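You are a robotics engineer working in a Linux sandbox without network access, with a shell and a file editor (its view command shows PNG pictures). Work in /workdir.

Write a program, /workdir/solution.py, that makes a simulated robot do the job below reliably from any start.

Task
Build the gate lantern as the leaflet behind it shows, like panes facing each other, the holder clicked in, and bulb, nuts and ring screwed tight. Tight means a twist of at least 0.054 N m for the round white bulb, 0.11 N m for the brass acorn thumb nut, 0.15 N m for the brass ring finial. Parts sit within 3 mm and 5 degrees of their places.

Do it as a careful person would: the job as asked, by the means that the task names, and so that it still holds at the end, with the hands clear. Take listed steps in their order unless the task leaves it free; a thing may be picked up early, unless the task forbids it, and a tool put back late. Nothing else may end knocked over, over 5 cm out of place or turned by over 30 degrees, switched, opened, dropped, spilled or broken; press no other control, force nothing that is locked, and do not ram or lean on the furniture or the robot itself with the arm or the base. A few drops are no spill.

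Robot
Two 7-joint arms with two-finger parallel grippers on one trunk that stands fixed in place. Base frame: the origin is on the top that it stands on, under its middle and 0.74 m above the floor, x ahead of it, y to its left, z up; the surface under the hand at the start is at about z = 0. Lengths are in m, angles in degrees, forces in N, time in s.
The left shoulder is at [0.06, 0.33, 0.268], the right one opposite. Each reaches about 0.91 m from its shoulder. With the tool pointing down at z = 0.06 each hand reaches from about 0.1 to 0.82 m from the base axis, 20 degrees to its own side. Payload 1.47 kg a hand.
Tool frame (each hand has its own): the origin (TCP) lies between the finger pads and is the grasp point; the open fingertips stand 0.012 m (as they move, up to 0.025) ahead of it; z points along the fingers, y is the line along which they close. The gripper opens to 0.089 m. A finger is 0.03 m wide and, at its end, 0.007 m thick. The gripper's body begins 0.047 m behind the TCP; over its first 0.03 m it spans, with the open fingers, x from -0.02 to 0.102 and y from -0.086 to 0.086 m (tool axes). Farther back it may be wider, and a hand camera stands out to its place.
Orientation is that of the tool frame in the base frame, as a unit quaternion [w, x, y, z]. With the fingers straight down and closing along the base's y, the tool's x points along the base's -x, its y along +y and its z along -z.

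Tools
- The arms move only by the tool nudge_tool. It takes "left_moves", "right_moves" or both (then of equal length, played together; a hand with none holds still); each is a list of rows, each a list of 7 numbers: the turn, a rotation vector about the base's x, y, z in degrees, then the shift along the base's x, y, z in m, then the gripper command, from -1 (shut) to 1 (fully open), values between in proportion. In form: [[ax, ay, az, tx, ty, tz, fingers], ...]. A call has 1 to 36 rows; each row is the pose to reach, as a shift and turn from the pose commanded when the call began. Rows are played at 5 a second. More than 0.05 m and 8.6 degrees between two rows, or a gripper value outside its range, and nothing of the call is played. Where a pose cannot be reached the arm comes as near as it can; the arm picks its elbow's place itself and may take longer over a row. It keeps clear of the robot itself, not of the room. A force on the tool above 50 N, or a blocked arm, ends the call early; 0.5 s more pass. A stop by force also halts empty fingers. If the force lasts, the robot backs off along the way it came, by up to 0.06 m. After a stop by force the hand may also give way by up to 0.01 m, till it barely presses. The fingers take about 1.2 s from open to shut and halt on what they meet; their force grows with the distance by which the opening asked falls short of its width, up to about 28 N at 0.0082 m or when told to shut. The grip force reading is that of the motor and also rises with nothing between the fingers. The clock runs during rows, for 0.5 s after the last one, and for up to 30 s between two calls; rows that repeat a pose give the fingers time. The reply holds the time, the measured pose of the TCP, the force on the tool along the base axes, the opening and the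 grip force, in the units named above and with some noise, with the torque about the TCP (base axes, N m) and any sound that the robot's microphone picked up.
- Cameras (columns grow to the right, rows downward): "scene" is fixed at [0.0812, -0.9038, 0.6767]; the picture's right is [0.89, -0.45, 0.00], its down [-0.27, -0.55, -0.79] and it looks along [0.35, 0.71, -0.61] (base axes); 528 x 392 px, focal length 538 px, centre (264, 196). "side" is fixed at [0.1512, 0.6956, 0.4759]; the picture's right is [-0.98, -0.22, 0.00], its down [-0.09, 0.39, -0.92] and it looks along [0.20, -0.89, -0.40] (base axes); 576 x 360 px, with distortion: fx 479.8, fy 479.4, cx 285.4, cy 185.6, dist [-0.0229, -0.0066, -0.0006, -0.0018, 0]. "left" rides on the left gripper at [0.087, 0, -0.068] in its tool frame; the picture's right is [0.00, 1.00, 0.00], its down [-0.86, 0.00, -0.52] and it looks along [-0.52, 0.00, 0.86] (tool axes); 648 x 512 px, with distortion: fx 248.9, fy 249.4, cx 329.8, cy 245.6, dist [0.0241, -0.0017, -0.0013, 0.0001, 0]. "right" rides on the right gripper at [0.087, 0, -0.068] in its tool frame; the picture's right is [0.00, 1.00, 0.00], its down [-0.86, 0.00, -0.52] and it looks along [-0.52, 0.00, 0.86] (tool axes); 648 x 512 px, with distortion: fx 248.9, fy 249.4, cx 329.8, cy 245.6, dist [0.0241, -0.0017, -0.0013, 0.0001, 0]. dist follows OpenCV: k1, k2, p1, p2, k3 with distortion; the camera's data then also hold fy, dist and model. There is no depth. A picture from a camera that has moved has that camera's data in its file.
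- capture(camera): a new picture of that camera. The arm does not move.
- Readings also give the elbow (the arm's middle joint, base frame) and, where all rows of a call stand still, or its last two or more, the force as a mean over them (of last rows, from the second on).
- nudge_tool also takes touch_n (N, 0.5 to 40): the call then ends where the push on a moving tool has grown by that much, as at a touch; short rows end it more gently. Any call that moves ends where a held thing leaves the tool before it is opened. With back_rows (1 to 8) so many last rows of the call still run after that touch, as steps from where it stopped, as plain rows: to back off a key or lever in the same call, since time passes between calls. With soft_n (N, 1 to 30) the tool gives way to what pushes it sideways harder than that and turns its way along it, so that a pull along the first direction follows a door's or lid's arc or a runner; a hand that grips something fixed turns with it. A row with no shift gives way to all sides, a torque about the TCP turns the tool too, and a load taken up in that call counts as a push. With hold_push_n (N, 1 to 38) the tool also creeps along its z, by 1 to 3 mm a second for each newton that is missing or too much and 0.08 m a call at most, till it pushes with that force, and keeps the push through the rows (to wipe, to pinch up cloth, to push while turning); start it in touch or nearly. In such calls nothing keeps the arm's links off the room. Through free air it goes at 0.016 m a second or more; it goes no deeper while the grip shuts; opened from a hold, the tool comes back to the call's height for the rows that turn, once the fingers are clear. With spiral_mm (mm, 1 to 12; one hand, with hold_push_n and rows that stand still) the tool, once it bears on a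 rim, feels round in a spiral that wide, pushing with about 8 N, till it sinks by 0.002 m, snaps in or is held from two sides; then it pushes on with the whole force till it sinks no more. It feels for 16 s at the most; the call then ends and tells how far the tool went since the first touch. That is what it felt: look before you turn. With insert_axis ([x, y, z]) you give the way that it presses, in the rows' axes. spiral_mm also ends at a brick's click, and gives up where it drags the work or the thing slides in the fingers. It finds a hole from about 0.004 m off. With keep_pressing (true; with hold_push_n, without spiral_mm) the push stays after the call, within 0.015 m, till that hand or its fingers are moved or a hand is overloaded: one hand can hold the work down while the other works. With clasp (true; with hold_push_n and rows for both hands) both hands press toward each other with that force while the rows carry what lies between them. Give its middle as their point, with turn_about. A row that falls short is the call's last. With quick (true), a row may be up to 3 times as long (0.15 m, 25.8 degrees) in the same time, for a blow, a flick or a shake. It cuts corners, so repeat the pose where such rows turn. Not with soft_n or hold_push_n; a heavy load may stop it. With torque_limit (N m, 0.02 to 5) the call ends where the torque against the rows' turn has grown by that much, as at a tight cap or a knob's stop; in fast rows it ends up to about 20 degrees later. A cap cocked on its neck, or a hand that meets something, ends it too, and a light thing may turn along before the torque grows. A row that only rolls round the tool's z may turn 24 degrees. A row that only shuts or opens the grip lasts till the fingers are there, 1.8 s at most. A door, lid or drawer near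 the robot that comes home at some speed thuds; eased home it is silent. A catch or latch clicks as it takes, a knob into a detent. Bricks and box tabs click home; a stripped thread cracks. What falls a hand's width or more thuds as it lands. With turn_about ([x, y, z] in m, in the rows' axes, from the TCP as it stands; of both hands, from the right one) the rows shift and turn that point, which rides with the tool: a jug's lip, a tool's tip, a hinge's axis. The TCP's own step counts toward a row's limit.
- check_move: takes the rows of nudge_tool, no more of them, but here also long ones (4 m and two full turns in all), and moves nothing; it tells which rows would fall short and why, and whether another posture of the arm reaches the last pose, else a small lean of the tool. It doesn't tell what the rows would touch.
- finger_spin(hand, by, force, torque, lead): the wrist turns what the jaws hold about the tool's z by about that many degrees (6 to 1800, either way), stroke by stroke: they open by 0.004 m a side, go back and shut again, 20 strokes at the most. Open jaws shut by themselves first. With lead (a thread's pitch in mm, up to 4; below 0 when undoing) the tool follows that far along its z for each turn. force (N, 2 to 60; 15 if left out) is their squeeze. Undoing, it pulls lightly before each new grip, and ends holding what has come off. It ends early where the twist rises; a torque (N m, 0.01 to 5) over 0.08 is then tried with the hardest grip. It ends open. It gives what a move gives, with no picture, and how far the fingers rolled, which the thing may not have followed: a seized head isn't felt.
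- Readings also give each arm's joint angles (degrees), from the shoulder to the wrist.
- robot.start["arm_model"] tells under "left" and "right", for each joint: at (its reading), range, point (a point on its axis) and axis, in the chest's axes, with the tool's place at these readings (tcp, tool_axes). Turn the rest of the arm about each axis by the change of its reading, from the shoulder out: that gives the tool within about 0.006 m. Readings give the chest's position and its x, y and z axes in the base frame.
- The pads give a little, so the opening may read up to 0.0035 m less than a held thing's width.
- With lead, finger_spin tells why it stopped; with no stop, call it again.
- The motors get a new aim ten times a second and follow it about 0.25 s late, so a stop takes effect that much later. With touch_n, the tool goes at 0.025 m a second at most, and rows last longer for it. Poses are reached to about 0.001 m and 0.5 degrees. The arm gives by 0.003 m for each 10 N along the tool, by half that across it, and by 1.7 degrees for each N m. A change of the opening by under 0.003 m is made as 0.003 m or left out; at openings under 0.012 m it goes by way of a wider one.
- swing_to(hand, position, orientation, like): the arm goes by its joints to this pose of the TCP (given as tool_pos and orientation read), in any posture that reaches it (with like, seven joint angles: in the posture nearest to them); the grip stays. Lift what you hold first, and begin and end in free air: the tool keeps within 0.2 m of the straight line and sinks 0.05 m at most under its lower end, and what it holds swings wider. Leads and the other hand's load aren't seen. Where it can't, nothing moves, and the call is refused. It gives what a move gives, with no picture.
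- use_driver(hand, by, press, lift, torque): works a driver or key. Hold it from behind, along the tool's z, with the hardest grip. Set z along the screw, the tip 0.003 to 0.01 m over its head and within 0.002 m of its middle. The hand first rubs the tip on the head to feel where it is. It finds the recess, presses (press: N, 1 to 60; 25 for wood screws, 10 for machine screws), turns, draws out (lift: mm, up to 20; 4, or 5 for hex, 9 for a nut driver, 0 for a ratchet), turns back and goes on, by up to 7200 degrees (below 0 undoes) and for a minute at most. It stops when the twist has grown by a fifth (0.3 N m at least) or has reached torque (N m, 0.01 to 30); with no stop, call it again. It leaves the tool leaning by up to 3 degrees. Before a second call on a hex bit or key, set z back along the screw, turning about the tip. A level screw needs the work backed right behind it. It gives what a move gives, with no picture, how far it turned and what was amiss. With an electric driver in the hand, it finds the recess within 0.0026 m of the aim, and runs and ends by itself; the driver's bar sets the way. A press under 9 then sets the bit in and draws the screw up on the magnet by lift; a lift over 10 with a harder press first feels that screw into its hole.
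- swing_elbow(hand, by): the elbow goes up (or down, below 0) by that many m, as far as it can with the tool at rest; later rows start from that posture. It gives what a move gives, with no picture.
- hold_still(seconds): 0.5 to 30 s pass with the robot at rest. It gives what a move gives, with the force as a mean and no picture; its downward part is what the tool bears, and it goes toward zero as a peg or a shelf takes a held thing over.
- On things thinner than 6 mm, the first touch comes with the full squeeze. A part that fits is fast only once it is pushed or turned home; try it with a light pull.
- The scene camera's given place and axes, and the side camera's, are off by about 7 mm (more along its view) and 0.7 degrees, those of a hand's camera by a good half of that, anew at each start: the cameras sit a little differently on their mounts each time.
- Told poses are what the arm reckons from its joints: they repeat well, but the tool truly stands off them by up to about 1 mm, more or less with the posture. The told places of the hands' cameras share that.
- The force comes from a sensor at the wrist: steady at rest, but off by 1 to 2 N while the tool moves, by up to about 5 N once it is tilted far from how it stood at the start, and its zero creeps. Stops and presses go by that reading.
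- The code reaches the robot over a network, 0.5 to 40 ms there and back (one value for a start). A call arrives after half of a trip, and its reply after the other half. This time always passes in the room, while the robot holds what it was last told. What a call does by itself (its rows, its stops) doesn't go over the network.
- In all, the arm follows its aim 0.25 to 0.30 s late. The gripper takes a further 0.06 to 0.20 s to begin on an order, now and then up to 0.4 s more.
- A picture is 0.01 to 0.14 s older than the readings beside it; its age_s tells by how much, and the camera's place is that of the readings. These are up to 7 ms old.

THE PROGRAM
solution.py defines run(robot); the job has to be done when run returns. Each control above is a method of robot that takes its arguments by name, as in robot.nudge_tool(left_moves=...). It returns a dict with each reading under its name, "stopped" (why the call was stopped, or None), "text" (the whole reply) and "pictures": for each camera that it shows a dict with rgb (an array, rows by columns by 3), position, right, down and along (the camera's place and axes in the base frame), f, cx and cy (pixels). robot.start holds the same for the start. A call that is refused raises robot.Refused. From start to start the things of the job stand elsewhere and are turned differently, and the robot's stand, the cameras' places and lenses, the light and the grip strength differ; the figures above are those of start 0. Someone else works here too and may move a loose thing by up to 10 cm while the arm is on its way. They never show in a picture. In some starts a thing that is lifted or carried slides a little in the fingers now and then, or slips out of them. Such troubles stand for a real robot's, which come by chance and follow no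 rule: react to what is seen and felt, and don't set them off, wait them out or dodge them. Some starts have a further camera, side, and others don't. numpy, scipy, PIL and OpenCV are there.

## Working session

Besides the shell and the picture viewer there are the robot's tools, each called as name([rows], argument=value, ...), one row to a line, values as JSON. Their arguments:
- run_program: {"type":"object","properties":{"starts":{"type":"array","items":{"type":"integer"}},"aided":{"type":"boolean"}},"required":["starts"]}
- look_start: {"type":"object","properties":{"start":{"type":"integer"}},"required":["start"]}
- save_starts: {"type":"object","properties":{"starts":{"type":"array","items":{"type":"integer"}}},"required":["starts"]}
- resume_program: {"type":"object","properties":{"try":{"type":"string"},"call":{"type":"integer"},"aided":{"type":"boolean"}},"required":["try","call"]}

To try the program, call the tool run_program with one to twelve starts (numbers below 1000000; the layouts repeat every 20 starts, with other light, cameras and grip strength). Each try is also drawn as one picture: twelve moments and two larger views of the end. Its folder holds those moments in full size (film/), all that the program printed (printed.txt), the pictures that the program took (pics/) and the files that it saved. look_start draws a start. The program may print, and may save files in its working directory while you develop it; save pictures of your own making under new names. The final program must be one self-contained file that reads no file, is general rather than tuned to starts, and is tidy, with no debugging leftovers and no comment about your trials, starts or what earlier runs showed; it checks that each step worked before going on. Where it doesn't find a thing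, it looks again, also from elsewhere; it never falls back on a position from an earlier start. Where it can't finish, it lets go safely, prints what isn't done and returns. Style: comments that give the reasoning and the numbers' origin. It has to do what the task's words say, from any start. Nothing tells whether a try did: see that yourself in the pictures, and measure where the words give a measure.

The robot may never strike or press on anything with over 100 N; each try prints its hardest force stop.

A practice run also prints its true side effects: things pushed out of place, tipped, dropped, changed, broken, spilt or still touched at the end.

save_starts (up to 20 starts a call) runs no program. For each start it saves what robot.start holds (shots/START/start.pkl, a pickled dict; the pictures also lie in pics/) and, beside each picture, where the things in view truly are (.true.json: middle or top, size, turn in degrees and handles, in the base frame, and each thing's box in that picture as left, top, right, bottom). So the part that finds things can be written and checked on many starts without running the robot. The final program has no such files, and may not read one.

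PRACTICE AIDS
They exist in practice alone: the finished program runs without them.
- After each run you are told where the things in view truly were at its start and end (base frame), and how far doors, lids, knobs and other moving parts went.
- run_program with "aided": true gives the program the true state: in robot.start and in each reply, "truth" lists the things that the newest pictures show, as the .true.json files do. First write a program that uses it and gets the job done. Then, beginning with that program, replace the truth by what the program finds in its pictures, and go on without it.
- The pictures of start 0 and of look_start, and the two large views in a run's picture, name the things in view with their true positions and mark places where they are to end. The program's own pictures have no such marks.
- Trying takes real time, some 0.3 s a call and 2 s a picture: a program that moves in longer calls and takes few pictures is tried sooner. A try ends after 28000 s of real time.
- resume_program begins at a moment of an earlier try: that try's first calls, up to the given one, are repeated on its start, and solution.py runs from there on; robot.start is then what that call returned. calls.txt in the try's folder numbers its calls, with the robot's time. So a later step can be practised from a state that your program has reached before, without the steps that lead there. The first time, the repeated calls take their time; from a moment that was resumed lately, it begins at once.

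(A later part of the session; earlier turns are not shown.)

```bash
cd /workdir; cat src/35_parts.py src/40_finding.py src/45_grips.py
```

```text
# ---------------------------------------------------------------- the kit
# Sizes in mm, from outlines fitted to close pictures. A part's origin is the middle of its foot, z its way up.

BOARD = 12 * MM         # the parts lie on a board this thick, on the top that the robot stands on
ROD = 46                # the four rods stand this far from the middle along both axes
DECK = 18               # the base's upper face
ROD_TOP = 128


def circle(radius, z, n=12):
    a = np.arange(n) * 2 * np.pi / n
    return np.c_[radius * np.cos(a), radius * np.sin(a), np.full(n, z)]


def square(half, z):
    return np.array([turn(Z, a) @ (half, s * half, z) for a in (0, 90, 180, 270) for s in (-1, -0.5, 0, 0.5)])


def octagon(half, z):
    """The roof's outline: the sides that run along its spigot are the longer ones."""
    return np.array([turn(Z, a) @ (half, s * 0.477 * half, z) for a in (0, 90, 180, 270) for s in (-1, 1)])


def arc(r, z, radius, degrees):
    return [(r + radius * np.cos(a), z + radius * np.sin(a)) for a in np.radians(degrees)]


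class Kind:
    """A sort of thing. spots are points on or in it that show its colour; period is the turn about z after which
    it looks the same (0 if round); rests are the ways it can lie: (tilt about its y, height of its support)."""

    def __init__(self, name, mesh, colour, spots, period=0, rests=((0, 0),)):
        self.name, self.mesh, self.colour, self.period, self.rests = name, mesh, colour, period, rests
        self.spots = np.concatenate(spots) * MM
        self.skin = mesh.skin()
        self.height = self.skin[:, 2].max()
        self.middle = Z * self.height / 2
        self.bulk = self.skin.mean(0)       # near the centre of mass
        self.radius = np.linalg.norm(self.skin[:, :2], axis=1).max()

    def joined(self, other, T):
        both = copy.copy(self)
        both.mesh, both.skin = self.mesh + other.mesh.at(T), np.concatenate([self.skin, apply(T, other.skin)])
        return both

    def yaws_to_try(self, upright):
        """Turns round a first guess, in steps that move the farthest corner by about 2 mm."""
        if upright and not self.period:
            return (0,)
        step = np.degrees(2 * MM / (self.radius if upright else max(self.radius, self.height / 2)))
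        if upright and self in (POST, ROOF):        # their patches of colour tell nothing of their turn
            return np.arange(-45, 45, step)
        return step * (np.arange(-5, 5) if self.radius < 15 * MM else np.arange(-3, 4))

    def resting(self, tilt, support, yaw=0.0, xy=(0, 0)):
        R = turn(Z, yaw) @ turn(Y, tilt)
        return pose([*(xy - (R @ self.middle)[:2]), BOARD + support * MM - (self.skin @ R[2]).min()], R)


def post_outline():
    side = np.array([(9, -9), (9, -2.1), (5.6, -2.1), (5.6, 2.1), (9, 2.1)])
    return np.concatenate([side @ turn(Z, a)[:2, :2].T for a in (0, 90, 180, 270)])


CORNER = pose([ROD * MM, ROD * MM, 0])
LOOP = pose([0, 0, 27.3 * MM], turn(Y, 90))       # the finial's loop stands in its y-z plane

BASE = Kind('base', lathe([(0, 0), (65.5, 0), (65.5, 9), (59.5, 9), (59.5, DECK), (0, DECK)], 4)
            + fourfold(lathe([(2.4, DECK), (2.4, ROD_TOP - 1), (1.7, ROD_TOP), (0, ROD_TOP)], 16).at(CORNER))
            + lathe([(4.3, DECK), (4.3, 31), (3.5, 32), (0, 32)], 16),
            'black', [square(57, 18), square(28, 18), square(14, 18)], 90)
HOLDER = Kind('lamp holder', lathe([(0, 14), (6, 14), (6, 0), (13, 0), (13, 44.5), (7.2, 44.5), (7.2, 28), (0, 28)]),
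              'white', [circle(10, 44), circle(9, 30, 6), circle(9, 15, 6), circle(9, 2, 6)], rests=((0, 0), (90, 0)))
REFLECTOR = Kind('reflector', lathe([(13.5, 30), (27.3, 0), (29.3, 0), (17, 30), (17, 40), (13.5, 40), (13.5, 30)]),
                 'grey', [circle(15.2, 40, 20)])
BULB = Kind('bulb', lathe([(0, 0), (3, 0), (6.5, 3), (6.5, 15), (8.5, 20.4), (12.9, 32.4)]
                          + arc(0, 53.5, 20.5, range(-30, 91, 15))),
            'white', [circle(16, 54), circle(8, 38, 6), circle(8, 68, 6)], rests=((0, 0), (73, 0)))
STAND = Kind('bulb stand', lathe([(7.5, 0), (17.8, 0), (17.8, 15), (7.5, 15), (7.5, 0)]), 'brown', [circle(13, 15)])
POST = Kind('post', prism(post_outline(), 0, 95) + bore(2.8, 95),
            'black', [circle(7, z, 4) for z in (15, 40, 65, 90)], 90)
PANE_SPOTS = [[(x, 0, z) for x in range(-36, 37, 9) for z in (45, 70, 87)]]
AMBER = Kind('amber pane', box(-39.5, 39.5, -1.5, 1.5, 0, 88), 'amber', PANE_SPOTS, 180)
OPAL = Kind('opal pane', AMBER.mesh, 'white', PANE_SPOTS, 180)
FRAME = Kind('top frame', lathe([(34, 3), (34, 0), (59, 0), (59, 6), (34, 6), (34, 3)], 4)
             + fourfold(bore(3.55, 6).at(CORNER)),
             'black', [square(56, 6), square(37, 6)], 90, rests=((0, 16), (0, 0)))
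NUT = Kind('nut', lathe([(0, 0), (8.4, 0), (8.4, 10.5), (7.9, 12.5), (6.7, 14.3), (4.8, 15.8), (2.5, 16.7), (0, 17)], 24),
           'brass', [circle(6, 3, 6), circle(6, 11, 6)])
ROOF = Kind('roof', lathe([(28.3, 9), (28.3, 0), (31, 0), (33, 2.5), (33, 9)], 4)      # the spigot for the frame's opening
            + loft([octagon(0, 9), octagon(49.7, 9), octagon(49.7, 12.7), octagon(14.8, 36.3), octagon(0, 36.3)])
            + lathe([(12.9, 36.3), (12.9, 51.8), (0, 51.8)], 24) + lathe([(2.45, 51.8), (2.45, 67.8), (1.8, 68.8), (0, 68.8)], 16),
            'copper', [circle(46, 13, 16), circle(28, 25), circle(9, 45, 6)], 90)
DISC = Kind('rain disc', lathe([(3, 5), (3, 0), (24, 0), (24, 7), (3, 10), (3, 5)]),
            'black', [circle(21, 7, 16), circle(11, 7, 8)], rests=((0, 10), (0, 0)))
RING = Kind('ring finial', lathe([(0, 8), (2.6, 8), (2.6, 1.5), (4.2, 0), (12.9, 0), (12.9, 11), (0, 11)], 24)
            + lathe(arc(14.1, 0, 3.25, np.arange(0, 383, 22.5)), 28).at(LOOP),
            'brass', [circle(10, 5, 8), apply(LOOP, circle(15, 0, 14) * MM) / MM], 180,
            rests=((0, 0), (105, 0), (105, -12), (130, -12), (150, -12)))


class Thing:
    def __init__(self, kind, T, merit=1.0):
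        self.kind, self.T, self.merit = kind, T, merit

    @property
    def mesh(self):
        return self.kind.mesh.at(self.T)

    @property
    def skin(self):
        return apply(self.T, self.kind.skin)

    @property
    def middle(self):
        return apply(self.T, self.kind.middle)

    @property
    def upright(self):
        return angle_between(self.T[:3, 2], Z) < 12


# ---------------------------------------------------------------- finding things

LIKE = 0.33     # outlines that fit reach a likeness of 0.45 to 0.8, chance matches seldom 0.3


def best_views(views, thing, n=5):
    """The nearest views that show most of the thing."""
    points = thing.skin[::25]
    showing = [view for view in views if view.sees(points).mean() > 0.6]
    return sorted(showing, key=lambda view: np.linalg.norm(view.eye - thing.middle))[:n]


def refine(thing, views, search=4, yaws=(0,), blockers=()):
    """Slide and turn the thing on its support to where it looks best, then fit its pose."""
    kind, shifts = thing.kind, patch(search, 1)
    turned = [moved(thing.T, np.array([0, 0, 0, 0, 0, yaw]), pose(thing.middle)) for yaw in yaws]
    scores = np.array([likeness(kind.mesh, T, views, shifts, blockers) for T in turned])
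    i, j = np.unravel_index(scores.argmax(), scores.shape)
    T = shifted(turned[i], shifts[j])
    # What stands is level and at its support's height; what lies may lean on an edge.
    if thing.upright:
        spread = (4, 4, 0.05, 0.01, 0.01, 6 if kind.period else 0.01)
    else:
        spread = (4, 4, 3, 10, 10, 10) if kind is RING else (4, 4, 0.3, 0.3, 0.3, 10)
    reaches = (4, 3, 2, 1.5) if thing.upright else (5, 4, 3, 3, 2, 2, 1.5)
    T = fit(kind.mesh, T, views, pose(apply(T, kind.middle)), spread, blockers, reaches=reaches)
    return Thing(kind, T, likeness(kind.mesh, T, views, blockers=blockers)[0])


class Survey:
    """Views of the work top, and for each place and height the share of them in which it has a given colour."""
    CELL = 2 * MM

    def __init__(self, views, corner=(0.1, -0.65), size=(0.55, 1.15)):
        self.views, self.corner = views, np.array(corner)
        self.grid = np.stack(np.meshgrid(*(np.arange(0, s, self.CELL) for s in size), indexing='ij'), -1) + corner
        self.votes, self.colour, self.masks = {}, None, []

    def vote(self, colour, z):
        z = 3 * round(z / MM / 3)
        if (colour, z) not in self.votes:
            if colour != self.colour:
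                self.colour = colour
                self.masks = [(np.dstack([view.colour(colour), view.free]) * 255 * view.free[..., None]).astype(np.uint8)
                              for view in self.views]
            coarse = np.dstack([self.grid[::4, ::4], np.full(self.grid[::4, ::4].shape[:2], z * MM)])
            both = 0
            for view, mask in zip(self.views, self.masks):
                # Where the view shows each place, and its say there: near views count most.
                say = np.exp(-(np.linalg.norm(coarse - view.eye, axis=2) / 0.25) ** 2) / 255
                uv, say = (cv2.warpAffine(a.astype(np.float32), 4 * np.eye(2, 3), self.grid.shape[1::-1])
                           for a in (view.project(coarse), say))
                both = both + cv2.remap(mask, uv, None, cv2.INTER_LINEAR) * say[..., None]
            self.votes[colour, z] = both[..., 0] / (both[..., 1] + 0.03)
        return self.votes[colour, z]

    def footprint(self, things):
        taken = np.zeros(self.grid.shape[:2], np.uint8)
        for thing in things:
            cells = ((thing.skin[:, 1::-1] - self.corner[::-1]) / self.CELL).round().astype(np.int32)
            cv2.fillConvexPoly(taken, cv2.convexHull(cells), 1)
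        return taken > 0

    def board(self):
        """The board's outline: the least rectangle round the wood's largest patch, with what stands on it."""
        wood = ndimage.binary_opening(self.vote('wood', BOARD) > 0.5, iterations=2)
        labels = ndimage.label(ndimage.binary_closing(wood, iterations=4))[0]
        largest = labels == np.bincount(labels[labels > 0]).argmax()
        centre, size, yaw = cv2.minAreaRect((self.grid[largest] / MM).astype(np.float32))
        if abs(wrap(yaw, 180)) > 45:
            size, yaw = size[::-1], yaw + 90
        return pose([*np.array(centre) * MM, BOARD], turn(Z, wrap(yaw, 180))), np.array(size) * MM / 2

    def guesses(self, kind, barred, n):
        """For each way of resting, the places and turns at which most of the kind's spots have its colour."""
        for tilt, support in kind.rests:
            period = 360 if tilt else kind.period
            yaws = np.arange(0, period, min(np.degrees(6 * MM / kind.radius), 15)) if period else [0]
            best, which = np.zeros((2, *barred.shape), np.float32)
            for yaw in yaws:
                score = sum(np.roll(self.vote(kind.colour, spot[2]) * ~barred, -(spot[:2] / self.CELL).round().astype(int), (0, 1))
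                            for spot in apply(kind.resting(tilt, support, yaw), kind.spots)) * ~barred / len(kind.spots)
                which[score > best], best = yaw, np.maximum(best, score)
            peaks = np.argwhere((best == ndimage.maximum_filter(best, 9)) & (best > max(0.15, 0.35 * best.max())))
            for cell in sorted(map(tuple, peaks), key=lambda c: -best[c])[:n]:
                yield Thing(kind, kind.resting(tilt, support, which[cell], self.grid[cell]), best[cell])

    def find(self, kind, count=1, others=(), barred=False, least=LIKE):
        """The best matches by colour and outline that overlap neither each other nor the other things."""
        guesses = list(self.guesses(kind, self.footprint(others) | barred, count + 7))
        rough = [likeness(kind.mesh, guess.T, best_views(self.views, guess, 3), patch(6, 1.5)).max() for guess in guesses]
        matches = []
        for i in np.argsort([-(0.2 + look) * guess.merit for look, guess in zip(rough, guesses)])[:count + 4]:
            views = best_views(self.views, guesses[i])
            match = refine(guesses[i], views, 7, kind.yaws_to_try(guesses[i].upright))
            match.merit *= ramp(guesses[i].merit, -0.3, 0.6)
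            matches.append(match)
        found = []
        for match in sorted(matches, key=lambda m: -m.merit):
            if all(np.linalg.norm((match.middle - other.middle)[:2]) > 15 * MM for other in found):
                found.append(match)
        self.matches = matches
        return [match for match in found[:count] if match.merit > least]


def mouth(view, T):
    """The radius of the dark opening in the face at the origin of T, from the mean light on circles round it."""
    radii = np.arange(4, 11, 0.25)
    light = np.array([sample(view.smooth, view.project(apply(T, circle(r, 0, 36) * MM))).mean() for r in radii])
    return radii[-1] - 0.25 * np.clip((light - light[0]) / max(light[-1] - light[0], 1), 0, 1).sum()


def wood_colour(views):
    """The commonest colour of the work area in front of the robot, which the board covers."""
    area = patch(120, 8) * [1, 2, 1] + [0.35, -0.05, BOARD]
    return np.median(np.concatenate([sample(view.smooth, view.project(area[view.sees(area)])) for view in views]), 0)


def calibrate(views, base):
    """The camera mount's error, from views of the base with the wrist turned different ways: only the true
    mount puts the base in one and the same place, level and on the board, in all of them."""
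    marks = np.array([(x, y, z) for x in (-ROD, ROD) for y in (-ROD, ROD) for z in (DECK, ROD_TOP)]) * MM
    seen = []
    for view in views:
        # The mount is off by up to 12 mm, most of all along the line of sight.
        shifts = patch(12, 1.5)
        starts = [shifted(base.T, unit(base.middle - view.eye) * depth * MM) for depth in range(-12, 13, 3)]
        scores = [likeness(BASE.mesh, T, [view], shifts) for T in starts]
        fits = [fit(BASE.mesh, shifted(starts[i], shifts[scores[i].argmax()]), [view], pose(base.middle), (3, 3, 3, 1, 1, 1))
                for i in np.argsort(-np.max(scores, 1))[:3]]
        T = max(fits, key=lambda T: likeness(BASE.mesh, T, [view])[0])
        seen.append(apply(inv(view.T) @ T, marks))

    def misfit(x):
        mount = moved(np.eye(4), x[:6], np.eye(4))
        places = apply(moved(base.T, np.array([x[6], x[7], 0, 0, 0, x[8]]), base.T), marks)
        errors = [apply(view.told @ mount, points) - places for view, points in zip(views, seen)]
        return np.r_[np.ravel(errors) / MM, x[:3] / 5, x[3:6] / 0.5]      # mounts are off by some 4 mm and 0.4 degrees

    x = least_squares(misfit, np.zeros(9), loss='soft_l1').x
    return moved(np.eye(4), x[:6], np.eye(4)), np.abs(misfit(x)[:-6]).mean()


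# ---------------------------------------------------------------- where to take hold

ROOMY = 6 * MM      # more clearance than this makes no grip better

# The fingertips' height over the foot, the width held, the facings that come to the same, and the shift to the side.
ROUND, SQUARE = range(0, 360, 15), (0, 90, 180, 270)
HOLDS = {HOLDER: (27, 26, ROUND, 0), REFLECTOR: (30, 34, ROUND, 0), BULB: (45, 41, ROUND, 0), POST: (72, 18, SQUARE, 0),
         AMBER: (68, 3, (0, 180), 0), OPAL: (68, 3, (0, 180), 0), FRAME: (1.2, 25, SQUARE, 46.5),
         NUT: (2.5, 17, ROUND, 0), ROOF: (39, 26, ROUND, 0), DISC: (1.5, 48, ROUND, 0), RING: (21, 6.9, (90, 270), 0)}


class Grip:
    """A hold on a part: the tool's pose in the part's frame, the width between the pads, and how wide they come."""

    def __init__(self, tool, width, play=10 * MM, merit=0.0, makeshift=False):
        self.tool, self.width, self.merit, self.makeshift = tool, width, merit, makeshift
        self.opening = min(max(width + play, 14 * MM), WIDEST)      # under 12 mm the fingers go by way of wider
        self.straight = self

    def reach(self, kind):
        """How far the fingertips go past the part's nearest point."""
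        return fingertip(self.opening) - apply(inv(self.tool), kind.skin)[:, 2].min()


def clearance(tool, grip, points):
    """The least distance from the points to the room that the gripper sweeps as it comes along its z and shuts."""
    p = (apply(inv(tool), points) / MM).astype(np.float32)
    p[:, 1] = np.abs(p[:, 1])
    p = p[(p[:, 0] > -70) & (p[:, 0] < 120) & (p[:, 1] < 105) & (p[:, 2] < 38)]
    both = np.array([gripper_boxes(grip.opening), gripper_boxes(grip.width)], np.float32)
    least = 12.0
    for low, high in zip(both[..., ::2].min(0), both[..., 1::2].max(0)):
        near = p[p[:, 2] < high[2] + least]
        if high[1] > 0 and len(near):
            gap = np.maximum(np.maximum(low * [1, 1, 0] - [0, 0, 1e3] - near, near - high), 0)
            least = min(least, np.sqrt((gap * gap).sum(1).min()))
    return least * MM


def fitting_grips(kind, leans=(0,)):
    """Holds with the tool along the part's axis, as it is to be put in. At the ends of the arm's reach the tool
    leans about the pads' line; their lower corners then stay as high as before, and come nearer to the part."""
    tip, width, facings, aside = HOLDS[kind]
    for facing, side, play in itertools.product(facings, {aside, -aside}, (12, 7)):
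        for lean in leans:
            along = np.sign(lean) * min(abs(lean) / 3, 7)
            T = pose(down(facing)[:, 1] * side * MM + Z * tip * MM, down(facing) @ turn(Y, lean))
            T = raised(T @ pose(X * along * MM), (15 - abs(along)) * np.sin(np.radians(abs(lean))) * MM)
            grip = Grip(backed(T, fingertip(width * MM)), width * MM, play * MM, (0.3 * (play - 12) - 0.1 * abs(lean)) * MM)
            grip.straight = straight = straight if lean else grip
            yield grip


def passing_grips(thing):
    """Holds from above on a part that does not stand, for passing it to the other hand. The pads close across its
    axis and must meet it along a line, or it would swivel between them. Leaning the tool keeps a finger off what
    lies close by; with the camera towards the foot, the other hand has most room."""
    kind = thing.kind
    rolls = (0,) if kind in (POST, AMBER, OPAL) else (0, -12, 12, -24, 24)
    for flip, lean, roll in itertools.product((0, 180), (0, -15, 15, -30, 30), rolls):
        R = turn(Z, roll) @ thing.T[:3, :3].T @ down(heading(thing.T[:3, 2]) + flip) @ turn(Y, lean)
        for height, depth in itertools.product(np.arange(-9 * MM, kind.height / 2, 3 * MM), (2.5, 4.5, 7)):
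            tip = pose(Z * height + R[:, 2] * depth * MM, R)
            x, y, ahead = apply(inv(tip), kind.skin).T / MM
            half = np.abs(y[(np.abs(x) < 16.5) & (ahead < 1.5)]).max(initial=0)
            met = kind.skin[(np.abs(x) < 14.5) & (ahead < -1) & (np.abs(y) > half - 0.5), 2]
            if len(met) and np.ptp(met) > 6 * MM:
                merit = 0.2 * min(np.ptp(met) / MM, 20) + 0.4 * depth - 0.04 * (abs(lean) + abs(roll)) + flip / 90
                for play in (12, 7, 4):
                    yield Grip(backed(tip, fingertip(2 * half * MM)), 2 * half * MM, play * MM, (merit - 12 / play) * MM)


def makeshift_grips(thing):
    """Holds from above that serve only to move a part to where it can be taken properly. The pads close round its
    bulk, best where it is narrowest, and reach 6 mm past its widest line if the ground allows."""
    skin, bulk = thing.skin, apply(thing.T, thing.kind.bulk)
    for facing, along in itertools.product(range(0, 360, 10), (0, -8, 8)):
        T = pose(bulk, down(facing)) @ pose(X * along * MM)
        x, y, z = apply(inv(T), skin).T
        y, z = y[np.abs(x) < 14 * MM], z[np.abs(x) < 14 * MM]
        if len(y) and np.ptp(y) < WIDEST - 6 * MM:
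            widest = max(z[side > side.max() - 0.5 * MM].min() for side in (y, -y))
            depth = min(widest + 6 * MM, z.min() + 45 * MM, bulk[2] - skin[:, 2].min() - 1 * MM)
            tool = inv(thing.T) @ T @ pose([0, (y.min() + y.max()) / 2, depth - fingertip(np.ptp(y))])
            for play in (12, 6):
                yield Grip(tool, np.ptp(y), play * MM, (0.3 * play - 0.2 * abs(along)) * MM - 0.5 * np.ptp(y), makeshift=True)


def taking_over(kind, first):
    """The holds with which a second hand can take a part from the first, and the room between the two hands,
    whichever of them comes or goes. With their pads crossed, each hand sets the part straight in one way."""
    for grip in fitting_grips(kind):
        if abs(grip.tool[:3, 1] @ first.tool[:3, 1]) < (0.6 if kind.period else 0.14):
            room = min(clearance(a.tool, a, apply(b.tool, gripper_points(b.width))) for a, b in ((grip, first), (first, grip)))
            if room > 3 * MM:
                yield grip, min(room, ROOMY)
```

```bash
cd /workdir; cat src/50_hand.py src/60_site.py; cat dev/harness.py dev/r3.py dev/lib.py dev/show.py
```

```text
# ---------------------------------------------------------------- one arm

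class Trouble(Exception):
    """A step went wrong in a way that a fresh look and another attempt may mend."""


class Hand:
    """Rows count from the commanded pose, which is never told, so it is kept here as aim.
    Poses are those that the hand camera's place implies: they scatter less than the tool's readings."""

    def __init__(self, robot, name, hands):
        self.robot, self.name, self.hands = robot, name, hands
        self.side = 1 if name == 'left' else -1
        self.shoulder = np.array(robot.start['arm_model'][name]['point'][0][:2]) + robot.start['chest position'][:2]
        self.mount, self.wood, self.bias = np.eye(4), None, np.zeros(3)
        self.read(robot.start)
        self.aim, self.command = self.T, WIDEST
        self.load = None

    def read(self, reply):
        w, x, y, z = reply[self.name + '_orientation']
        self.T = pose(reply[self.name + '_tool_pos'] + self.bias, Rotation.from_quat([x, y, z, w]).as_matrix())
        self.force = np.array(reply[self.name + '_wrist_force'])
        self.moment = np.array(reply[self.name + '_moment'])
        self.opening = reply[self.name + '_opening']
        self.joints = np.array(reply[self.name + '_joint angles'])

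    def call(self, tool, **arguments):
        try:
            self.reply = getattr(self.robot, tool)(**arguments)
        except self.robot.Refused as refusal:
            raise Trouble(f'{tool} was refused: {refusal}')
        for hand in self.hands:
            hand.read(self.reply)
        return self.reply

    @property
    def p(self):
        return self.T[:3, 3]

    def roll(self, T):
        """The wrist's turn from the middle of its range, where the camera points away from the shoulder."""
        return wrap(lean_and_facing(T[:3, :3])[1] - heading(T[:2, 3] - self.shoulder))

    def strain(self, T):
        """0 for an easy pose; over 1 near the end of the wrist's turn (150 degrees) or of the reach: the wrist gets
        0.69 m from the shoulder, and, with the elbow folded, within 0.15 m of it only at a height of 0.3 m."""
        wrist = T[:3, 3] - 0.215 * T[:3, 2]
        out = np.linalg.norm(wrist[:2] - self.shoulder)
        return max((self.roll(T) / 150) ** 4, (out / 0.69) ** 16, (0.21 / (out + 0.62 * (wrist[2] - 0.215))) ** 12)

    def rows(self, poses):
        fingers = float(np.clip(2 * self.command / WIDEST - 1, -1, 1))
        return [[*map(float, rotvec(T[:3, :3] @ self.aim[:3, :3].T)), *map(float, T[:3, 3] - self.aim[:3, 3]), fingers]
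                for T in poses]

    def play(self, poses, **options):
        """Run through the poses; returns why that stopped early, or None."""
        for k in range(0, len(poses), 36):
            part = poses[k:k + 36]
            reply = self.call('nudge_tool', **{self.name + '_moves': self.rows(part)}, **options)
            self.aim = self.T if reply['stopped'] else part[-1]
            self.check_load()
            if reply['stopped']:
                return reply['stopped']
        return None

    def check_load(self):
        load = self.load
        if load and self.opening < max(load.grip.width - 4.5 * MM, 0.4 * load.grip.width):
            self.load = None
            raise Trouble(f'the {load.kind.name} slipped out of the fingers')

    def line(self, start, goal, step=0.045):
        """Poses from start to goal; the wrist turns the way that keeps it inside its range."""
        (lean0, _), (lean1, _) = lean_and_facing(start[:3, :3]), lean_and_facing(goal[:3, :3])
        p0, p1, roll0, roll1 = start[:3, 3], goal[:3, 3], self.roll(start), self.roll(goal)
        if abs(wrap(roll1 - roll0)) < 30:
            roll1 = roll0 + wrap(roll1 - roll0)
        azimuth0 = heading(p0[:2] - self.shoulder)
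        spin = roll1 - roll0 + wrap(heading(p1[:2] - self.shoulder) - azimuth0)
        n = int(np.ceil(max(np.linalg.norm(p1 - p0) / step, (abs(spin) + np.linalg.norm(lean1 - lean0)) / 8, 1)))
        return [pose(p0 + s * (p1 - p0), turn(lean0 + s * (lean1 - lean0), 1) @ down(azimuth0 + roll0 + s * spin))
                for s in np.arange(1, n + 1) / n]

    def go(self, *goals, step=0.045):
        """Move through free air, and make sure that the hand got there. It lags, so corners are given twice."""
        poses = []
        for goal in goals:
            poses += poses[-1:] + self.line(poses[-1] if poses else self.aim, goal, step)
        stop = self.play(poses)
        off = goals[-1] @ inv(self.T)
        if stop or np.linalg.norm(self.p - goals[-1][:3, 3]) > 4 * MM or np.linalg.norm(rotvec(off[:3, :3])) > 2:
            self.aim = self.T
            raise Trouble(f'the {self.name} hand did not get to {goals[-1][:3, 3].round(3)}: {stop}')

    def feel(self, *legs, touch=4.0):
        """Move by legs of (goal, step for each row) till something is touched; True if so."""
        poses = []
        for goal, step in legs:
            poses += self.line(poses[-1] if poses else self.aim, goal, step)
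        return self.play(poses, touch_n=touch) is not None

    def press(self, line, most=30):
        """Push down along the vertical through a pose, some 3 N more at each step, till a catch is heard.
        The arm's give also carries the tool sideways and tips it, so each step takes that back."""
        zero, clicked = self.force[2], False
        for _ in range(20):
            error = (line[:3, 3] - self.p) * [1, 1, 0]
            self.play([pose(self.aim[:3, 3] + error - 2 * MM * Z, line[:3, :3] @ self.T[:3, :3].T @ self.aim[:3, :3])])
            pushed_home, clicked = clicked, clicked or 'snap' in self.reply['text'] or 'click' in self.reply['text']
            if pushed_home or self.force[2] - zero > most:
                break
        self.play([raised(line, self.p[2] - line[2, 3])] * 2)
        return clicked

    def wait(self, T):
        """Come to rest at this pose."""
        self.play([T] * 3)

    def fingers(self, opening):
        self.command = opening
        self.play([self.aim])

    def squeeze(self, width):
        """The fingers give their whole force when asked for 9 mm less than the width."""
        self.fingers(width - 9 * MM if width > 22 * MM else 0)

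    def look(self):
        view = View(self.robot.capture(camera=self.name)['pictures'][self.name], self.mount, self.opening)
        view.wood = self.wood
        self.bias = self.bias + view.tool[:3, 3] - self.p
        self.aim = self.T = view.tool
        return view


# ---------------------------------------------------------------- what stands where

class Seat:
    """A part's place on the base (mm). At entry above it the part first meets its guide; at caught it is on it.
    window is how far off it may be there and still go on; centre names a part with play that it sits on."""

    def __init__(self, kind, x, y, z, entry, caught, yaw=0, window=(1, 1), centre=None):
        self.kind, self.T, self.centre = kind, pose(np.array([x, y, z]) * MM, turn(Z, yaw)), centre
        self.entry, self.caught, self.window = entry * MM, caught * MM, np.array(window) * MM


HOME = 2.2 * MM         # parts that are home are seen within 1 mm of their height; the task allows 3 mm
CORNERS = [(ROD, ROD), (ROD, -ROD), (-ROD, -ROD), (-ROD, ROD)]
FRAME_TOP = DECK + 95 + 6
# In the leaflet's order.
SEATS = [Seat(HOLDER, 0, 0, DECK, 14, 10.5),
         Seat(REFLECTOR, 0, 0, DECK, 45, 8, window=(1.5, 1.5)),
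         Seat(BULB, 0, 0, DECK + 27, 18, 11),
         *(Seat(POST, x, y, DECK, 110, 105) for x, y in CORNERS),
         *(Seat(AMBER, 0, y, DECK + 6, 89, 85, 0, (0.9, 0.55)) for y in (ROD, -ROD)),
         *(Seat(OPAL, x, 0, DECK + 6, 89, 85, 90, (0.9, 0.55)) for x in (ROD, -ROD)),
         Seat(FRAME, 0, 0, FRAME_TOP - 6, 15, 11),
         *(Seat(NUT, x, y, FRAME_TOP, 9, 7.9) for x, y in CORNERS),
         Seat(ROOF, 0, 0, FRAME_TOP - 6, 6.7, 3, window=(1.2, 1.2), centre=FRAME),
         Seat(DISC, 0, 0, FRAME_TOP + 46, 17, 12, centre=ROOF),
         Seat(RING, 0, 0, FRAME_TOP + 57.3, 7.5, 7, centre=ROOF)]


class Thread:
    """Pitch (mm) and turns; the twists (N m) that mean seated and tight; the degrees a row and those of the last turn."""

    def __init__(self, pitch, turns, seated, tight, pace, last):
        self.pitch, self.length = pitch * MM, turns * pitch * MM
        self.seated, self.tight, self.pace, self.last = seated, tight, pace, last


THREADS = {BULB: Thread(2.7, 3, 0.05, 0.054, 2, 4), NUT: Thread(0.8, 6, 0.07, 0.11, 3, 120), RING: Thread(0.8, 6, 0.08, 0.15, 1.5, 6)}

# Large and plain things come first: their footprints are then barred to the others.
SEARCH_ORDER = (FRAME, ROOF, POST, DISC, AMBER, BULB, OPAL, HOLDER, REFLECTOR, RING, NUT)
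# What carries a part at the start stays behind: a rack, two blocks, a peg.
CARRIERS = {AMBER: box(-32, 32, -9, 9, 0, 22), OPAL: box(-32, 32, -9, 9, 0, 22),
            POST: lathe([(2, 0), (2, 35), (0, 35)], 8), FRAME: lathe([(57, -16), (57, -6), (36, -6), (36, -16)], 4),
            DISC: lathe([(3, -10), (3, 14), (0, 14)]) + lathe([(14, -10), (14, 0), (0, 0)])}


class Site:
    def __init__(self, survey, base_pose):
        self.filled, self.loose = {}, []
        self.board, self.half = survey.board()
        self.lantern = Thing(BASE, base_pose)
        # The leaflet leans back from 15 mm behind the board, 0.56 m for each m of height.
        z, y = np.meshgrid(np.arange(0, 0.27, 0.008), np.arange(-self.half[1], self.half[1], 0.008))
        self.fixtures = apply(self.board, np.c_[self.half[0] + 0.015 + 0.56 * z.ravel(), y.ravel(), z.ravel() - BOARD])
        self.grid = survey.grid
        self.plugs = survey.vote('vivid', 6 * MM) > 0.4

    def beyond_board(self, points):
        """How far each point lies outside the board's edges, across its depth and its length."""
        return np.abs(apply(inv(self.board), points)[..., :2]) - self.half

    def ground(self, near):
        """Points on what lies flat round a place: the bare top, the board, and leads' plugs, as high as the board."""
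        close = np.abs(self.grid - near[:2]).max(2) < 55 * MM
        points = np.c_[self.grid[close], np.zeros(close.sum())]
        pins = ndimage.binary_dilation(self.plugs, iterations=4)       # bare metal, 8 mm long and 8 mm up
        points[:, 2] = np.where((self.beyond_board(points).max(1) < 1 * MM) | self.plugs[close], BOARD, pins[close] * 8 * MM)
        return points

    def obstacles(self, near, but=None):
        points = np.concatenate([self.fixtures, self.lantern.skin] + [t.skin for t in self.loose if t is not but])
        return points[np.linalg.norm(points[:, :2] - near[:2], axis=1) < 0.22]

    @property
    def top(self):
        return self.lantern.skin[:, 2].max()

    def wanted(self, kind):
        return sum(seat.kind is kind and seat not in self.filled for seat in SEATS)

    def find_lantern(self, survey):
        """The base is loose too. It looks the same every quarter turn, so the least turn is taken."""
        lantern = self.lantern
        for guess in [lantern] + survey.find(BASE):
            yaw = heading(lantern.T[:3, 0])
            T = pose(guess.T[:3, 3], turn(Z, yaw + wrap(heading(guess.T[:3, 0]) - yaw, 90)))
            seen = refine(Thing(lantern.kind, T), best_views(survey.views, guess), 6, (-4, -2, 0, 2, 4))
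            if seen.merit > LIKE:
                lantern.T = seen.T
                return
        raise Trouble('the base is not in sight')

    def on_guide(self, views):
        """The best match for the next part anywhere on its guide, or on top of it."""
        seat = next(seat for seat in SEATS if seat not in self.filled)
        kind, home, blockers = seat.kind, self.lantern.T @ self.place(seat), [self.lantern.mesh]
        yaws = np.arange(0, 180, 10) if kind is RING else (-8, -4, 0, 4, 8) if kind.period else (0,)
        heights = np.r_[np.arange(0, min(seat.entry, 20 * MM), 2 * MM), seat.entry - 1 * MM]
        tries = [raised(home, height) @ pose(R=turn(Z, yaw)) for height in heights for yaw in yaws]
        shifts = patch(8, 1)
        scores = np.array([likeness(kind.mesh, T, views, shifts, blockers) for T in tries])
        i, j = np.unravel_index(scores.argmax(), scores.shape)
        T = shifted(tries[i], shifts[j])
        T = fit(kind.mesh, T, views, T, (2, 2, 2, 2, 2, 4 if kind.period else 0.01), blockers, reaches=(3, 2, 1.5, 1.5))
        thing = Thing(kind, T, likeness(kind.mesh, T, views, blockers=blockers)[0])
        print('  on guide', kind.name, ((T - home)[:3, 3] / MM).round(1), round(apart(T, home), 1), round(thing.merit, 2))
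        return [thing] if thing.merit > LIKE else []

    def take_stock(self, survey, rivals=()):
        """Find all parts that are not yet built in: on the board if they are there, else anywhere but the leaflet."""
        flat = np.dstack([survey.grid, np.zeros(survey.grid.shape[:2])])
        leaflet = apply(inv(self.board), flat)[..., 0] > self.half[0] + 15 * MM
        off_board = self.beyond_board(flat).max(-1)
        self.loose = []
        for kind in SEARCH_ORDER:
            found = []
            for barred in (off_board > (50 * MM if kind is RING else 0), False):
                missing = self.wanted(kind) - len(found)
                if missing:
                    found += survey.find(kind, missing, [self.lantern] + self.loose + found, leaflet | barred)
            found += [thing for thing in rivals if thing.kind is kind]
            self.loose += sorted(found, key=lambda thing: -thing.merit)[:self.wanted(kind)]
        print('  stock', [(t.kind.name[:4], float(round(t.merit, 2))) for t in self.loose])

    def height_over(self, seat, thing):
        """How far up the seat's guide the thing is; infinite if it is not on it."""
        T = inv(self.lantern.T @ self.place(seat)) @ thing.T
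        askew = max(angle_between(T[:3, 2], Z), 0 if thing.kind in THREADS or not thing.kind.period
                    else abs(wrap(heading(T[:3, 0]), thing.kind.period)))
        return T[2, 3] if np.linalg.norm(T[:2, 3]) < 2.6 * MM and askew < (8 if thing.kind in THREADS else 4) else np.inf

    def part_for(self, seat):
        """One that is on the lantern already, else a well seen one near the robot."""
        things = [thing for thing in self.loose if thing.kind is seat.kind]
        if not things:
            raise Trouble(f'no {seat.kind.name} is in sight')
        return max(things, key=lambda thing: (np.linalg.norm((thing.T - self.lantern.T)[:2, 3]) < 0.08,
                                              min(thing.merit, 0.5) - 0.1 * thing.middle[0]))

    def note_carriers(self, survey):
        stands = survey.find(STAND, 1, [self.lantern] + [t for t in self.loose if t.kind is not BULB])
        self.fixtures = np.concatenate([self.fixtures] + [stand.skin for stand in stands]
                                       + [apply(t.T, CARRIERS[t.kind].skin()) for t in self.loose if t.kind in CARRIERS])

    def free_spots(self, size, near):
        """Places on the board for a thing of this radius, first near ones with room for the fingers.
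        The gripper's body is wider, and needs 30 mm more from what is tall."""
        places = apply(self.board, patch(400, 10))
        places = places[self.beyond_board(places).max(1) < -size - 5 * MM]
        points = np.concatenate([self.fixtures, self.lantern.skin] + [t.skin for t in self.loose])
        low, tall = (cKDTree(p[:, :2]).query(places[:, :2])[0] for p in (points, points[points[:, 2] > 0.06]))
        room = np.minimum(np.minimum(low, tall - 0.03), size + 0.035)
        return places[np.argsort(0.05 * np.linalg.norm(places - near, axis=1) - room)]

    def place(self, seat):
        """The seat's pose on the base, shifted with the part that it sits on."""
        return shifted(seat.T, sum((T[:3, 3] * [1, 1, 0] for other, T in self.filled.items() if other.kind is seat.centre), 0))

    def fill(self, seat, T):
        """Add the part to the lantern's model, level and home, but shifted and turned as in this pose on the base."""
        self.filled[seat] = T = pose([*T[:2, 3], seat.T[2, 3]], turn(Z, heading(T[:3, 0])))
        self.lantern = Thing(self.lantern.kind.joined(seat.kind, T), self.lantern.T)
import pickle, os, time, traceback, sys
class Proxy:
    def __init__(s,robot,n=0): s.r=robot; s.start=robot.start; s.Refused=robot.Refused; s.n=n; s.verbose=True
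    def __getattr__(s,name):
        if name.startswith('__'): raise AttributeError(name)
        def f(**kw):
            s.n+=1
            rep=getattr(s.r,name)(**kw)
            if name=='capture': print(f'   [{s.n}] capture {kw["camera"]}'); return rep
            if name=='check_move': print(f'   [{s.n}] check',rep['text'][:300].replace('\n',' ')); return rep
            h=kw.get('hand') or ('left' if 'left_moves' in kw else 'right')
            opts={k:v for k,v in kw.items() if not k.endswith('moves') and k!='hand'}
            rows=kw.get(h+'_moves'); known=('time','left_','right_','chest')
            extra=' '.join(l for l in rep['text'].split('\n') if l.strip() and not l.startswith(known) and 'joints allow' not in l)
            extra=extra.replace("the force on the tool changed by as much as was asked; the commanded pose now lies on the row's line, as far along as the tool got",'TOUCH').replace(' (left hand)','').replace(' (right hand)','')
            print(f'   [{s.n}] t={rep["time"]:.1f} {name[:5]} {h[0]} {len(rows) if rows else ""} {opts or ""} p={(np.array(rep[h+"_tool_pos"])*1000).round(1).tolist()} F={rep[h+"_wrist_force"]} Mz={rep[h+"_moment"][2]} w={rep[h+"_opening"]*1000:.1f}/{rep[h+"_grasp_force"]} j={np.round(rep[h+"_joint angles"]).astype(int).tolist()} ez={rep[h+"_elbow"][2]:.2f} {extra[:400]}')
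            if 'truth' in rep and BUILDER: watch(BUILDER[0],rep,h)
            return rep
        return f
BUILDER=[]; LAST={}
KEY={'lamp holder':'holder','reflector':'reflector','bulb':'white bulb','post':'post','amber pane':'amber','opal pane':'opal','top frame':'frame','nut':'nut','roof':'roof','rain disc':'disc','ring finial':'finial'}
def watch(b,rep,h):
    hand=[x for x in b.hands if x.name==h][0]; L=hand.load
    if 'DROP' in LAST and LAST['DROP'][0]>0:
        LAST['DROP'][0]-=1; tr=[t for t in rep['truth'] if KEY[LAST['DROP'][1]] in t['name']]
        if LAST['DROP'][0]%6==0: print('    FELL',[(t['centre'],t['yaw'],t['tilt']) for t in tr])
    if not L: LAST.pop(h,None); return
    w,x,y,z=rep[h+'_orientation']; T=pose(rep[h+'_tool_pos']+hand.bias,Rotation.from_quat([x,y,z,w]).as_matrix())
    tr=[t for t in rep['truth'] if KEY[L.kind.name] in t['name']]
    if 'left the tool' in rep['text']: LAST['DROP']=[19,L.kind.name]; print('Trouble-DROP',L.kind.name,'tool',T[:3,3].round(3),'foot z',round((T@L.T)[2,3],3))
    if not tr: return
    mid=apply(T@L.T,L.kind.middle); t=min(tr,key=lambda t:np.linalg.norm(t['centre']-mid))
    if np.linalg.norm(t['centre']-mid)>0.03: return
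    off=apply(inv(T),t['centre'])/MM; tilt=t['tilt']-angle_between((T@L.T)[:3,2],Z)
    if h in LAST and LAST[h][0] is L and (abs(off-LAST[h][1])>(4.5,4.5,2)).any() and not L.on_guide+(L.kind in THREADS)==2: print('Trouble-SLIDE',L.kind.name,(off-LAST[h][1]).round(1),'tilt',t['tilt'],'foot z',round((T@L.T)[2,3],3))
    LAST[h]=(L,off)
KINDS={k.name:k for k in list(globals().values()) if isinstance(k,Kind)}
def save_state(b,robot,tag):
    s=b.site
    st=dict(n=robot.n,hands=[dict(mount=h.mount,wood=h.wood,bias=h.bias,aim=h.aim,command=h.command,load=h.load and (h.load.kind.name,h.load.grip.__dict__,h.load.T,h.load.home)) for h in b.hands],
      site=dict(board=s.board,half=s.half,fixtures=s.fixtures.astype(np.float32),plugs=np.packbits(s.plugs),shape=s.plugs.shape,T=s.lantern.T,loose=[(t.kind.name,t.T) for t in s.loose],filled=[(SEATS.index(q),T) for q,T in s.filled.items()]))
    pickle.dump(st,open(f'state_{tag}.pkl','wb')); print(f'STATE {tag} at call {robot.n}')
def load_state(b,st):
    for h,d in zip(b.hands,st['hands']):
        h.mount,h.wood,h.bias,h.aim,h.command=d['mount'],d['wood'],d['bias'],d['aim'],d['command']; h.read(h.robot.start)
        if d['load']:
            g=Grip(np.eye(4),0.01); g.__dict__.update(d['load'][1]); g.straight=g; h.load=Load(KINDS[d['load'][0]],g,(d['load']+(None,))[3]); h.load.T=d['load'][2]
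    d=st['site']; s=b.site=Site.__new__(Site); s.board,s.half,s.fixtures=d['board'],d['half'],d['fixtures']
    s.plugs=np.unpackbits(d['plugs'])[:d['shape'][0]*d['shape'][1]].reshape(d['shape'])>0; s.grid=Survey([]).grid
    s.lantern=Thing(BASE,d['T']); s.filled={}; s.loose=[Thing(KINDS[k],T) for k,T in d['loose']]
    for i,T in d['filled']: s.fill(SEATS[i],T)
_look=Hand.look
def look(self):
    aim,p=self.aim,self.p; v=_look(self)
    if 0: print('      cam-aim',((v.tool-aim)[:3,3]*1000).round(2),rotvec(v.tool[:3,:3]@aim[:3,:3].T).round(2),'bias',(self.bias*1000).round(2))
    LOOKS.append(dict(n=self.robot.n,hand=self.name,mount=self.mount,opening=self.opening,wood=self.wood,load=self.load and (self.load.kind.name,self.load.T)))
    pickle.dump(LOOKS,open('looks.pkl','wb'))
    return v
Hand.look=look; LOOKS=[]
def begin(robot):
    robot=Proxy(robot,STATE['n'] if STATE else 0); b=Builder(robot); BUILDER.append(b)
    if STATE: load_state(b,STATE)
    return robot,b

def instrument(b,robot):
    _fit,_fetch=b.fit_part,b.fetch
    def fit_part(seat):
        i=SEATS.index(seat); save_state(b,robot,f'{i}_{robot.n}'); print('== SEAT',i,seat.kind.name); return _fit(seat)
    b.fit_part=fit_part
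_run=run
_print=print; _LOG=open('log.txt','w',buffering=1)
def print(*a,**k):
    _print(*a,**k,file=_LOG)
    if a and isinstance(a[0],str) and a[0].startswith(('Trouble','GIVE','The ','Giving')): _print(*a,**k)
def run(robot):
    robot,b=begin(robot); instrument(b,robot)
    try:
        if not STATE: b.persist(b.get_bearings)
        for seat in SEATS:
            if seat not in b.site.filled: b.persist(b.fit_part,seat)
        print('The lantern is built.')
    except Trouble as t: print('GIVE UP',t)
    b.clear_hands()
import glob,pickle,json
import numpy as np, cv2
def load(upto='99'):
    ns={}
    src=''.join(open(f).read() for f in sorted(glob.glob('/workdir/src/*.py')) if f.split('/')[-1][:2]<=upto)
    exec(compile(src,'/workdir/solution.py','exec'),ns); return ns
def overlay(view,items,scale=4,crop=None,pad=12,size=None):
    """items: list of meshes (world)"""
    pts=[]
    for m in items:
        P=view.outline(m,[o for o in items if o is not m],spacing=1.5)[0]
        pts.append(view.project(P))
    allp=np.concatenate(pts)
    h,w=view.smooth.shape[:2]
    if crop is None:
        if len(allp)==0: crop=(0,0,w,h)
        else: crop=(max(0,int(allp[:,0].min())-pad),max(0,int(allp[:,1].min())-pad),min(w,int(allp[:,0].max())+pad),min(h,int(allp[:,1].max())+pad))
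    x0,y0,x1,y1=crop
    if size: scale=size/max(x1-x0,y1-y0)
    im=np.clip(255*(view.smooth[y0:y1,x0:x1,::-1]/255)**0.75,0,255).astype(np.uint8)
    im=cv2.resize(im,None,fx=scale,fy=scale,interpolation=cv2.INTER_CUBIC)
    for uv in allp:
        u,v=(uv-[x0,y0]+0.5)*scale-0.5
        cv2.circle(im,(int(round(u*16)),int(round(v*16))),12,(0,0,255) ,-1,cv2.LINE_AA,4)
    if size:
        out=np.zeros((size,size,3),np.uint8); out[:im.shape[0],:im.shape[1]]=im[:size,:size]; im=out
    return im
def grid(ims,cols):
    h=max(i.shape[0] for i in ims); w=max(i.shape[1] for i in ims)
    rows=(len(ims)+cols-1)//cols
    out=np.zeros((rows*h,cols*w,3),np.uint8)
    for k,i in enumerate(ims): out[k//cols*h:k//cols*h+i.shape[0],k%cols*w:k%cols*w+i.shape[1]]=i
    return out
def run_views(ns,run,most=None,only=None):
    """call number -> View for a run folder"""
    import os
    L=pickle.load(open(f'/workdir/runs/{run}/looks.pkl','rb'))
    fs=sorted((f for f in glob.glob(f'/workdir/runs/{run}/pics/*.json') if not os.path.basename(f).startswith('000') and 'true' not in f and ('left' in f or 'right' in f)),key=lambda f:int(os.path.basename(f).split('_')[0]))
    fs=fs[-len(L):] if len(fs)>len(L) else fs
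    out={}; final={l['hand']:l for l in L}
    for l,f in list(zip(L,fs))[:most]:
        if only and l['n'] not in only: continue
        pic=json.load(open(f)); pic['rgb']=cv2.imread(f[:-5]+'.png')[...,::-1]
        v=ns['View'](pic,final[l['hand']]['mount'],l['opening']); v.wood=final[l['hand']]['wood']; v.load=l['load']; v.hand=l['hand']; v.raw=pic['rgb']; out[l['n']]=v
    return out
def crop(v,P,half=0.04,size=400,gamma=0.7):
    c=v.project(P); r=half*249/max((np.linalg.inv(v.T)@np.r_[P,1])[2],0.04)
    A=np.float32([[size/(2*r),0,-(c[0]-r)*size/(2*r)],[0,size/(2*r),-(c[1]-r)*size/(2*r)]])
    im=cv2.warpAffine(np.ascontiguousarray(v.raw),A,(size,size),flags=cv2.INTER_CUBIC)
    return (255*(im[...,::-1]/255)**gamma).astype(np.uint8).copy(),A
def crop_over(v,P,meshes=(),half=0.04,size=400,held=False,blockers=()):
    im,A=crop(v,P,half,size)
    for m in meshes:
        for uv in v.project(v.outline(m,[o for o in meshes if o is not m]+list(blockers),held,spacing=1.5)[0]):
            u,w=A@np.r_[uv,1]; cv2.circle(im,(int(round(u*16)),int(round(w*16))),12,(0,0,255),-1,cv2.LINE_AA,4)
    return im
import sys,re
pat=sys.argv[2] if len(sys.argv)>2 else '.'
import os
f=f'/workdir/runs/{sys.argv[1]}/log.txt'
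for l in open(f if os.path.exists(f) else f.replace('log.txt','printed.txt')):
    if not re.search(pat,l): continue
    l=re.sub(r"\('(\w{4})', ([0-9.]+), (-?[0-9.]+), (\d+), ([0-9.]+)\)",r'\1:\2/\3/\4',l.rstrip()).replace('acor:0.14/74.0/0, ','').replace("'torque_limit'",'TL')
    print(l[:int(sys.argv[3]) if len(sys.argv)>3 else 170])
```

```bash
cd /workdir; for s in 21 22 28 37; do echo "=== $s"; grep -n "SEAT\|Trouble" runs/030_start$s/log.txt | sed -n '1,60p' | awk -F: '{printf "%s:%s:%s | ", $1,$2,$3}'; echo; done
```

```text
=== 21
44:== SEAT 0 lamp holder: | 83:== SEAT 1 reflector: | 110:== SEAT 2 bulb: | 157:== SEAT 3 post: | 184:== SEAT 4 post: | 211:== SEAT 5 post: | 238:== SEAT 6 post: | 265:== SEAT 7 amber pane: | 275:Trouble-DROP amber pane tool [0.205 0.245 0.135] foot z 0.042: | 276:Trouble: the amber pane slipped out of the fingers. | 317:== SEAT 7 amber pane: | 361:== SEAT 8 amber pane: | 388:== SEAT 9 opal pane: | 418:== SEAT 10 opal pane: | 448:== SEAT 11 top frame: | 480:== SEAT 12 nut: | 546:== SEAT 13 nut: | 611:== SEAT 14 nut: | 639:Trouble: the fingers did not close on the nut. | 676:== SEAT 14 nut: | 741:== SEAT 15 nut: | 742:Trouble: there is no way to take hold of the nut. | 779:== SEAT 15 nut: | 780:Trouble: no nut is in sight. | 817:== SEAT 15 nut: | 823:Trouble: the nut is not where it was. | 860:== SEAT 15 nut: | 861:Trouble: no nut is in sight. | 898:== SEAT 15 nut: | 899:Trouble: no nut is in sight. | 936:== SEAT 15 nut: | 937:Trouble: no nut is in sight. | 974:== SEAT 15 nut: | 984:Trouble: the fingers did not close on the nut. | 
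=== 22
44:== SEAT 0 lamp holder: | 83:== SEAT 1 reflector: | 110:== SEAT 2 bulb: | 161:== SEAT 3 post: | 188:== SEAT 4 post: | 215:== SEAT 5 post: | 242:== SEAT 6 post: | 269:== SEAT 7 amber pane: | 296:== SEAT 8 amber pane: | 323:== SEAT 9 opal pane: | 350:== SEAT 10 opal pane: | 377:== SEAT 11 top frame: | 405:== SEAT 12 nut: | 471:== SEAT 13 nut: | 493:Trouble: the fingers did not close on the nut. | 530:== SEAT 13 nut: | 552:Trouble: the fingers did not close on the nut. | 589:== SEAT 13 nut: | 663:== SEAT 14 nut: | 664:Trouble: no nut is in sight. | 701:== SEAT 14 nut: | 702:Trouble: no nut is in sight. | 739:== SEAT 14 nut: | 740:Trouble: no nut is in sight. | 777:== SEAT 14 nut: | 778:Trouble: no nut is in sight. | 815:== SEAT 14 nut: | 816:Trouble: no nut is in sight. | 853:== SEAT 14 nut: | 854:Trouble: no nut is in sight. | 891:== SEAT 14 nut: | 892:Trouble: no nut is in sight. | 
=== 28
44:== SEAT 0 lamp holder: | 86:== SEAT 1 reflector: | 113:== SEAT 2 bulb: | 160:== SEAT 3 post: | 193:== SEAT 4 post: | 220:== SEAT 5 post: | 247:== SEAT 6 post: | 274:== SEAT 7 amber pane: | 307:== SEAT 8 amber pane: | 334:== SEAT 9 opal pane: | 361:== SEAT 10 opal pane: | 388:== SEAT 11 top frame: | 416:== SEAT 12 nut: | 481:== SEAT 13 nut: | 546:== SEAT 14 nut: | 572:Trouble: the fingers did not close on the nut. | 597:Trouble: the base is not in sight. | 622:Trouble: the base is not in sight. | 647:Trouble: the base is not in sight. | 672:Trouble: the base is not in sight. | 697:Trouble: the base is not in sight. | 722:Trouble: the base is not in sight. | 
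=== 37
44:== SEAT 0 lamp holder: | 103:== SEAT 1 reflector: | 131:== SEAT 2 bulb: | 178:== SEAT 3 post: | 188:Trouble-DROP post tool [0.205 0.054 0.139] foot z 0.042: | 189:Trouble: the post slipped out of the fingers. | 230:== SEAT 3 post: | 262:== SEAT 4 post: | 293:== SEAT 5 post: | 324:== SEAT 6 post: | 355:== SEAT 7 amber pane: | 385:== SEAT 8 amber pane: | 412:== SEAT 9 opal pane: | 443:== SEAT 10 opal pane: | 470:== SEAT 11 top frame: | 502:== SEAT 12 nut: | 568:== SEAT 13 nut: | 573:Trouble: the nut is not where it was. | 610:== SEAT 13 nut: | 681:== SEAT 14 nut: | 746:== SEAT 15 nut: | 747:Trouble: there is no way to take hold of the nut. | 784:== SEAT 15 nut: | 785:Trouble: there is no way to take hold of the nut. | 822:== SEAT 15 nut: | 823:Trouble: there is no way to take hold of the nut. | 860:== SEAT 15 nut: | 861:Trouble: there is no way to take hold of the nut. | 898:== SEAT 15 nut: | 899:Trouble: there is no way to take hold of the nut. | 936:== SEAT 15 nut: | 937:Trouble: there is no way to take hold of the nut. | 974:== SEAT 15 nut: | 975:Trouble: there is no way to take hold of the nut. | 
```

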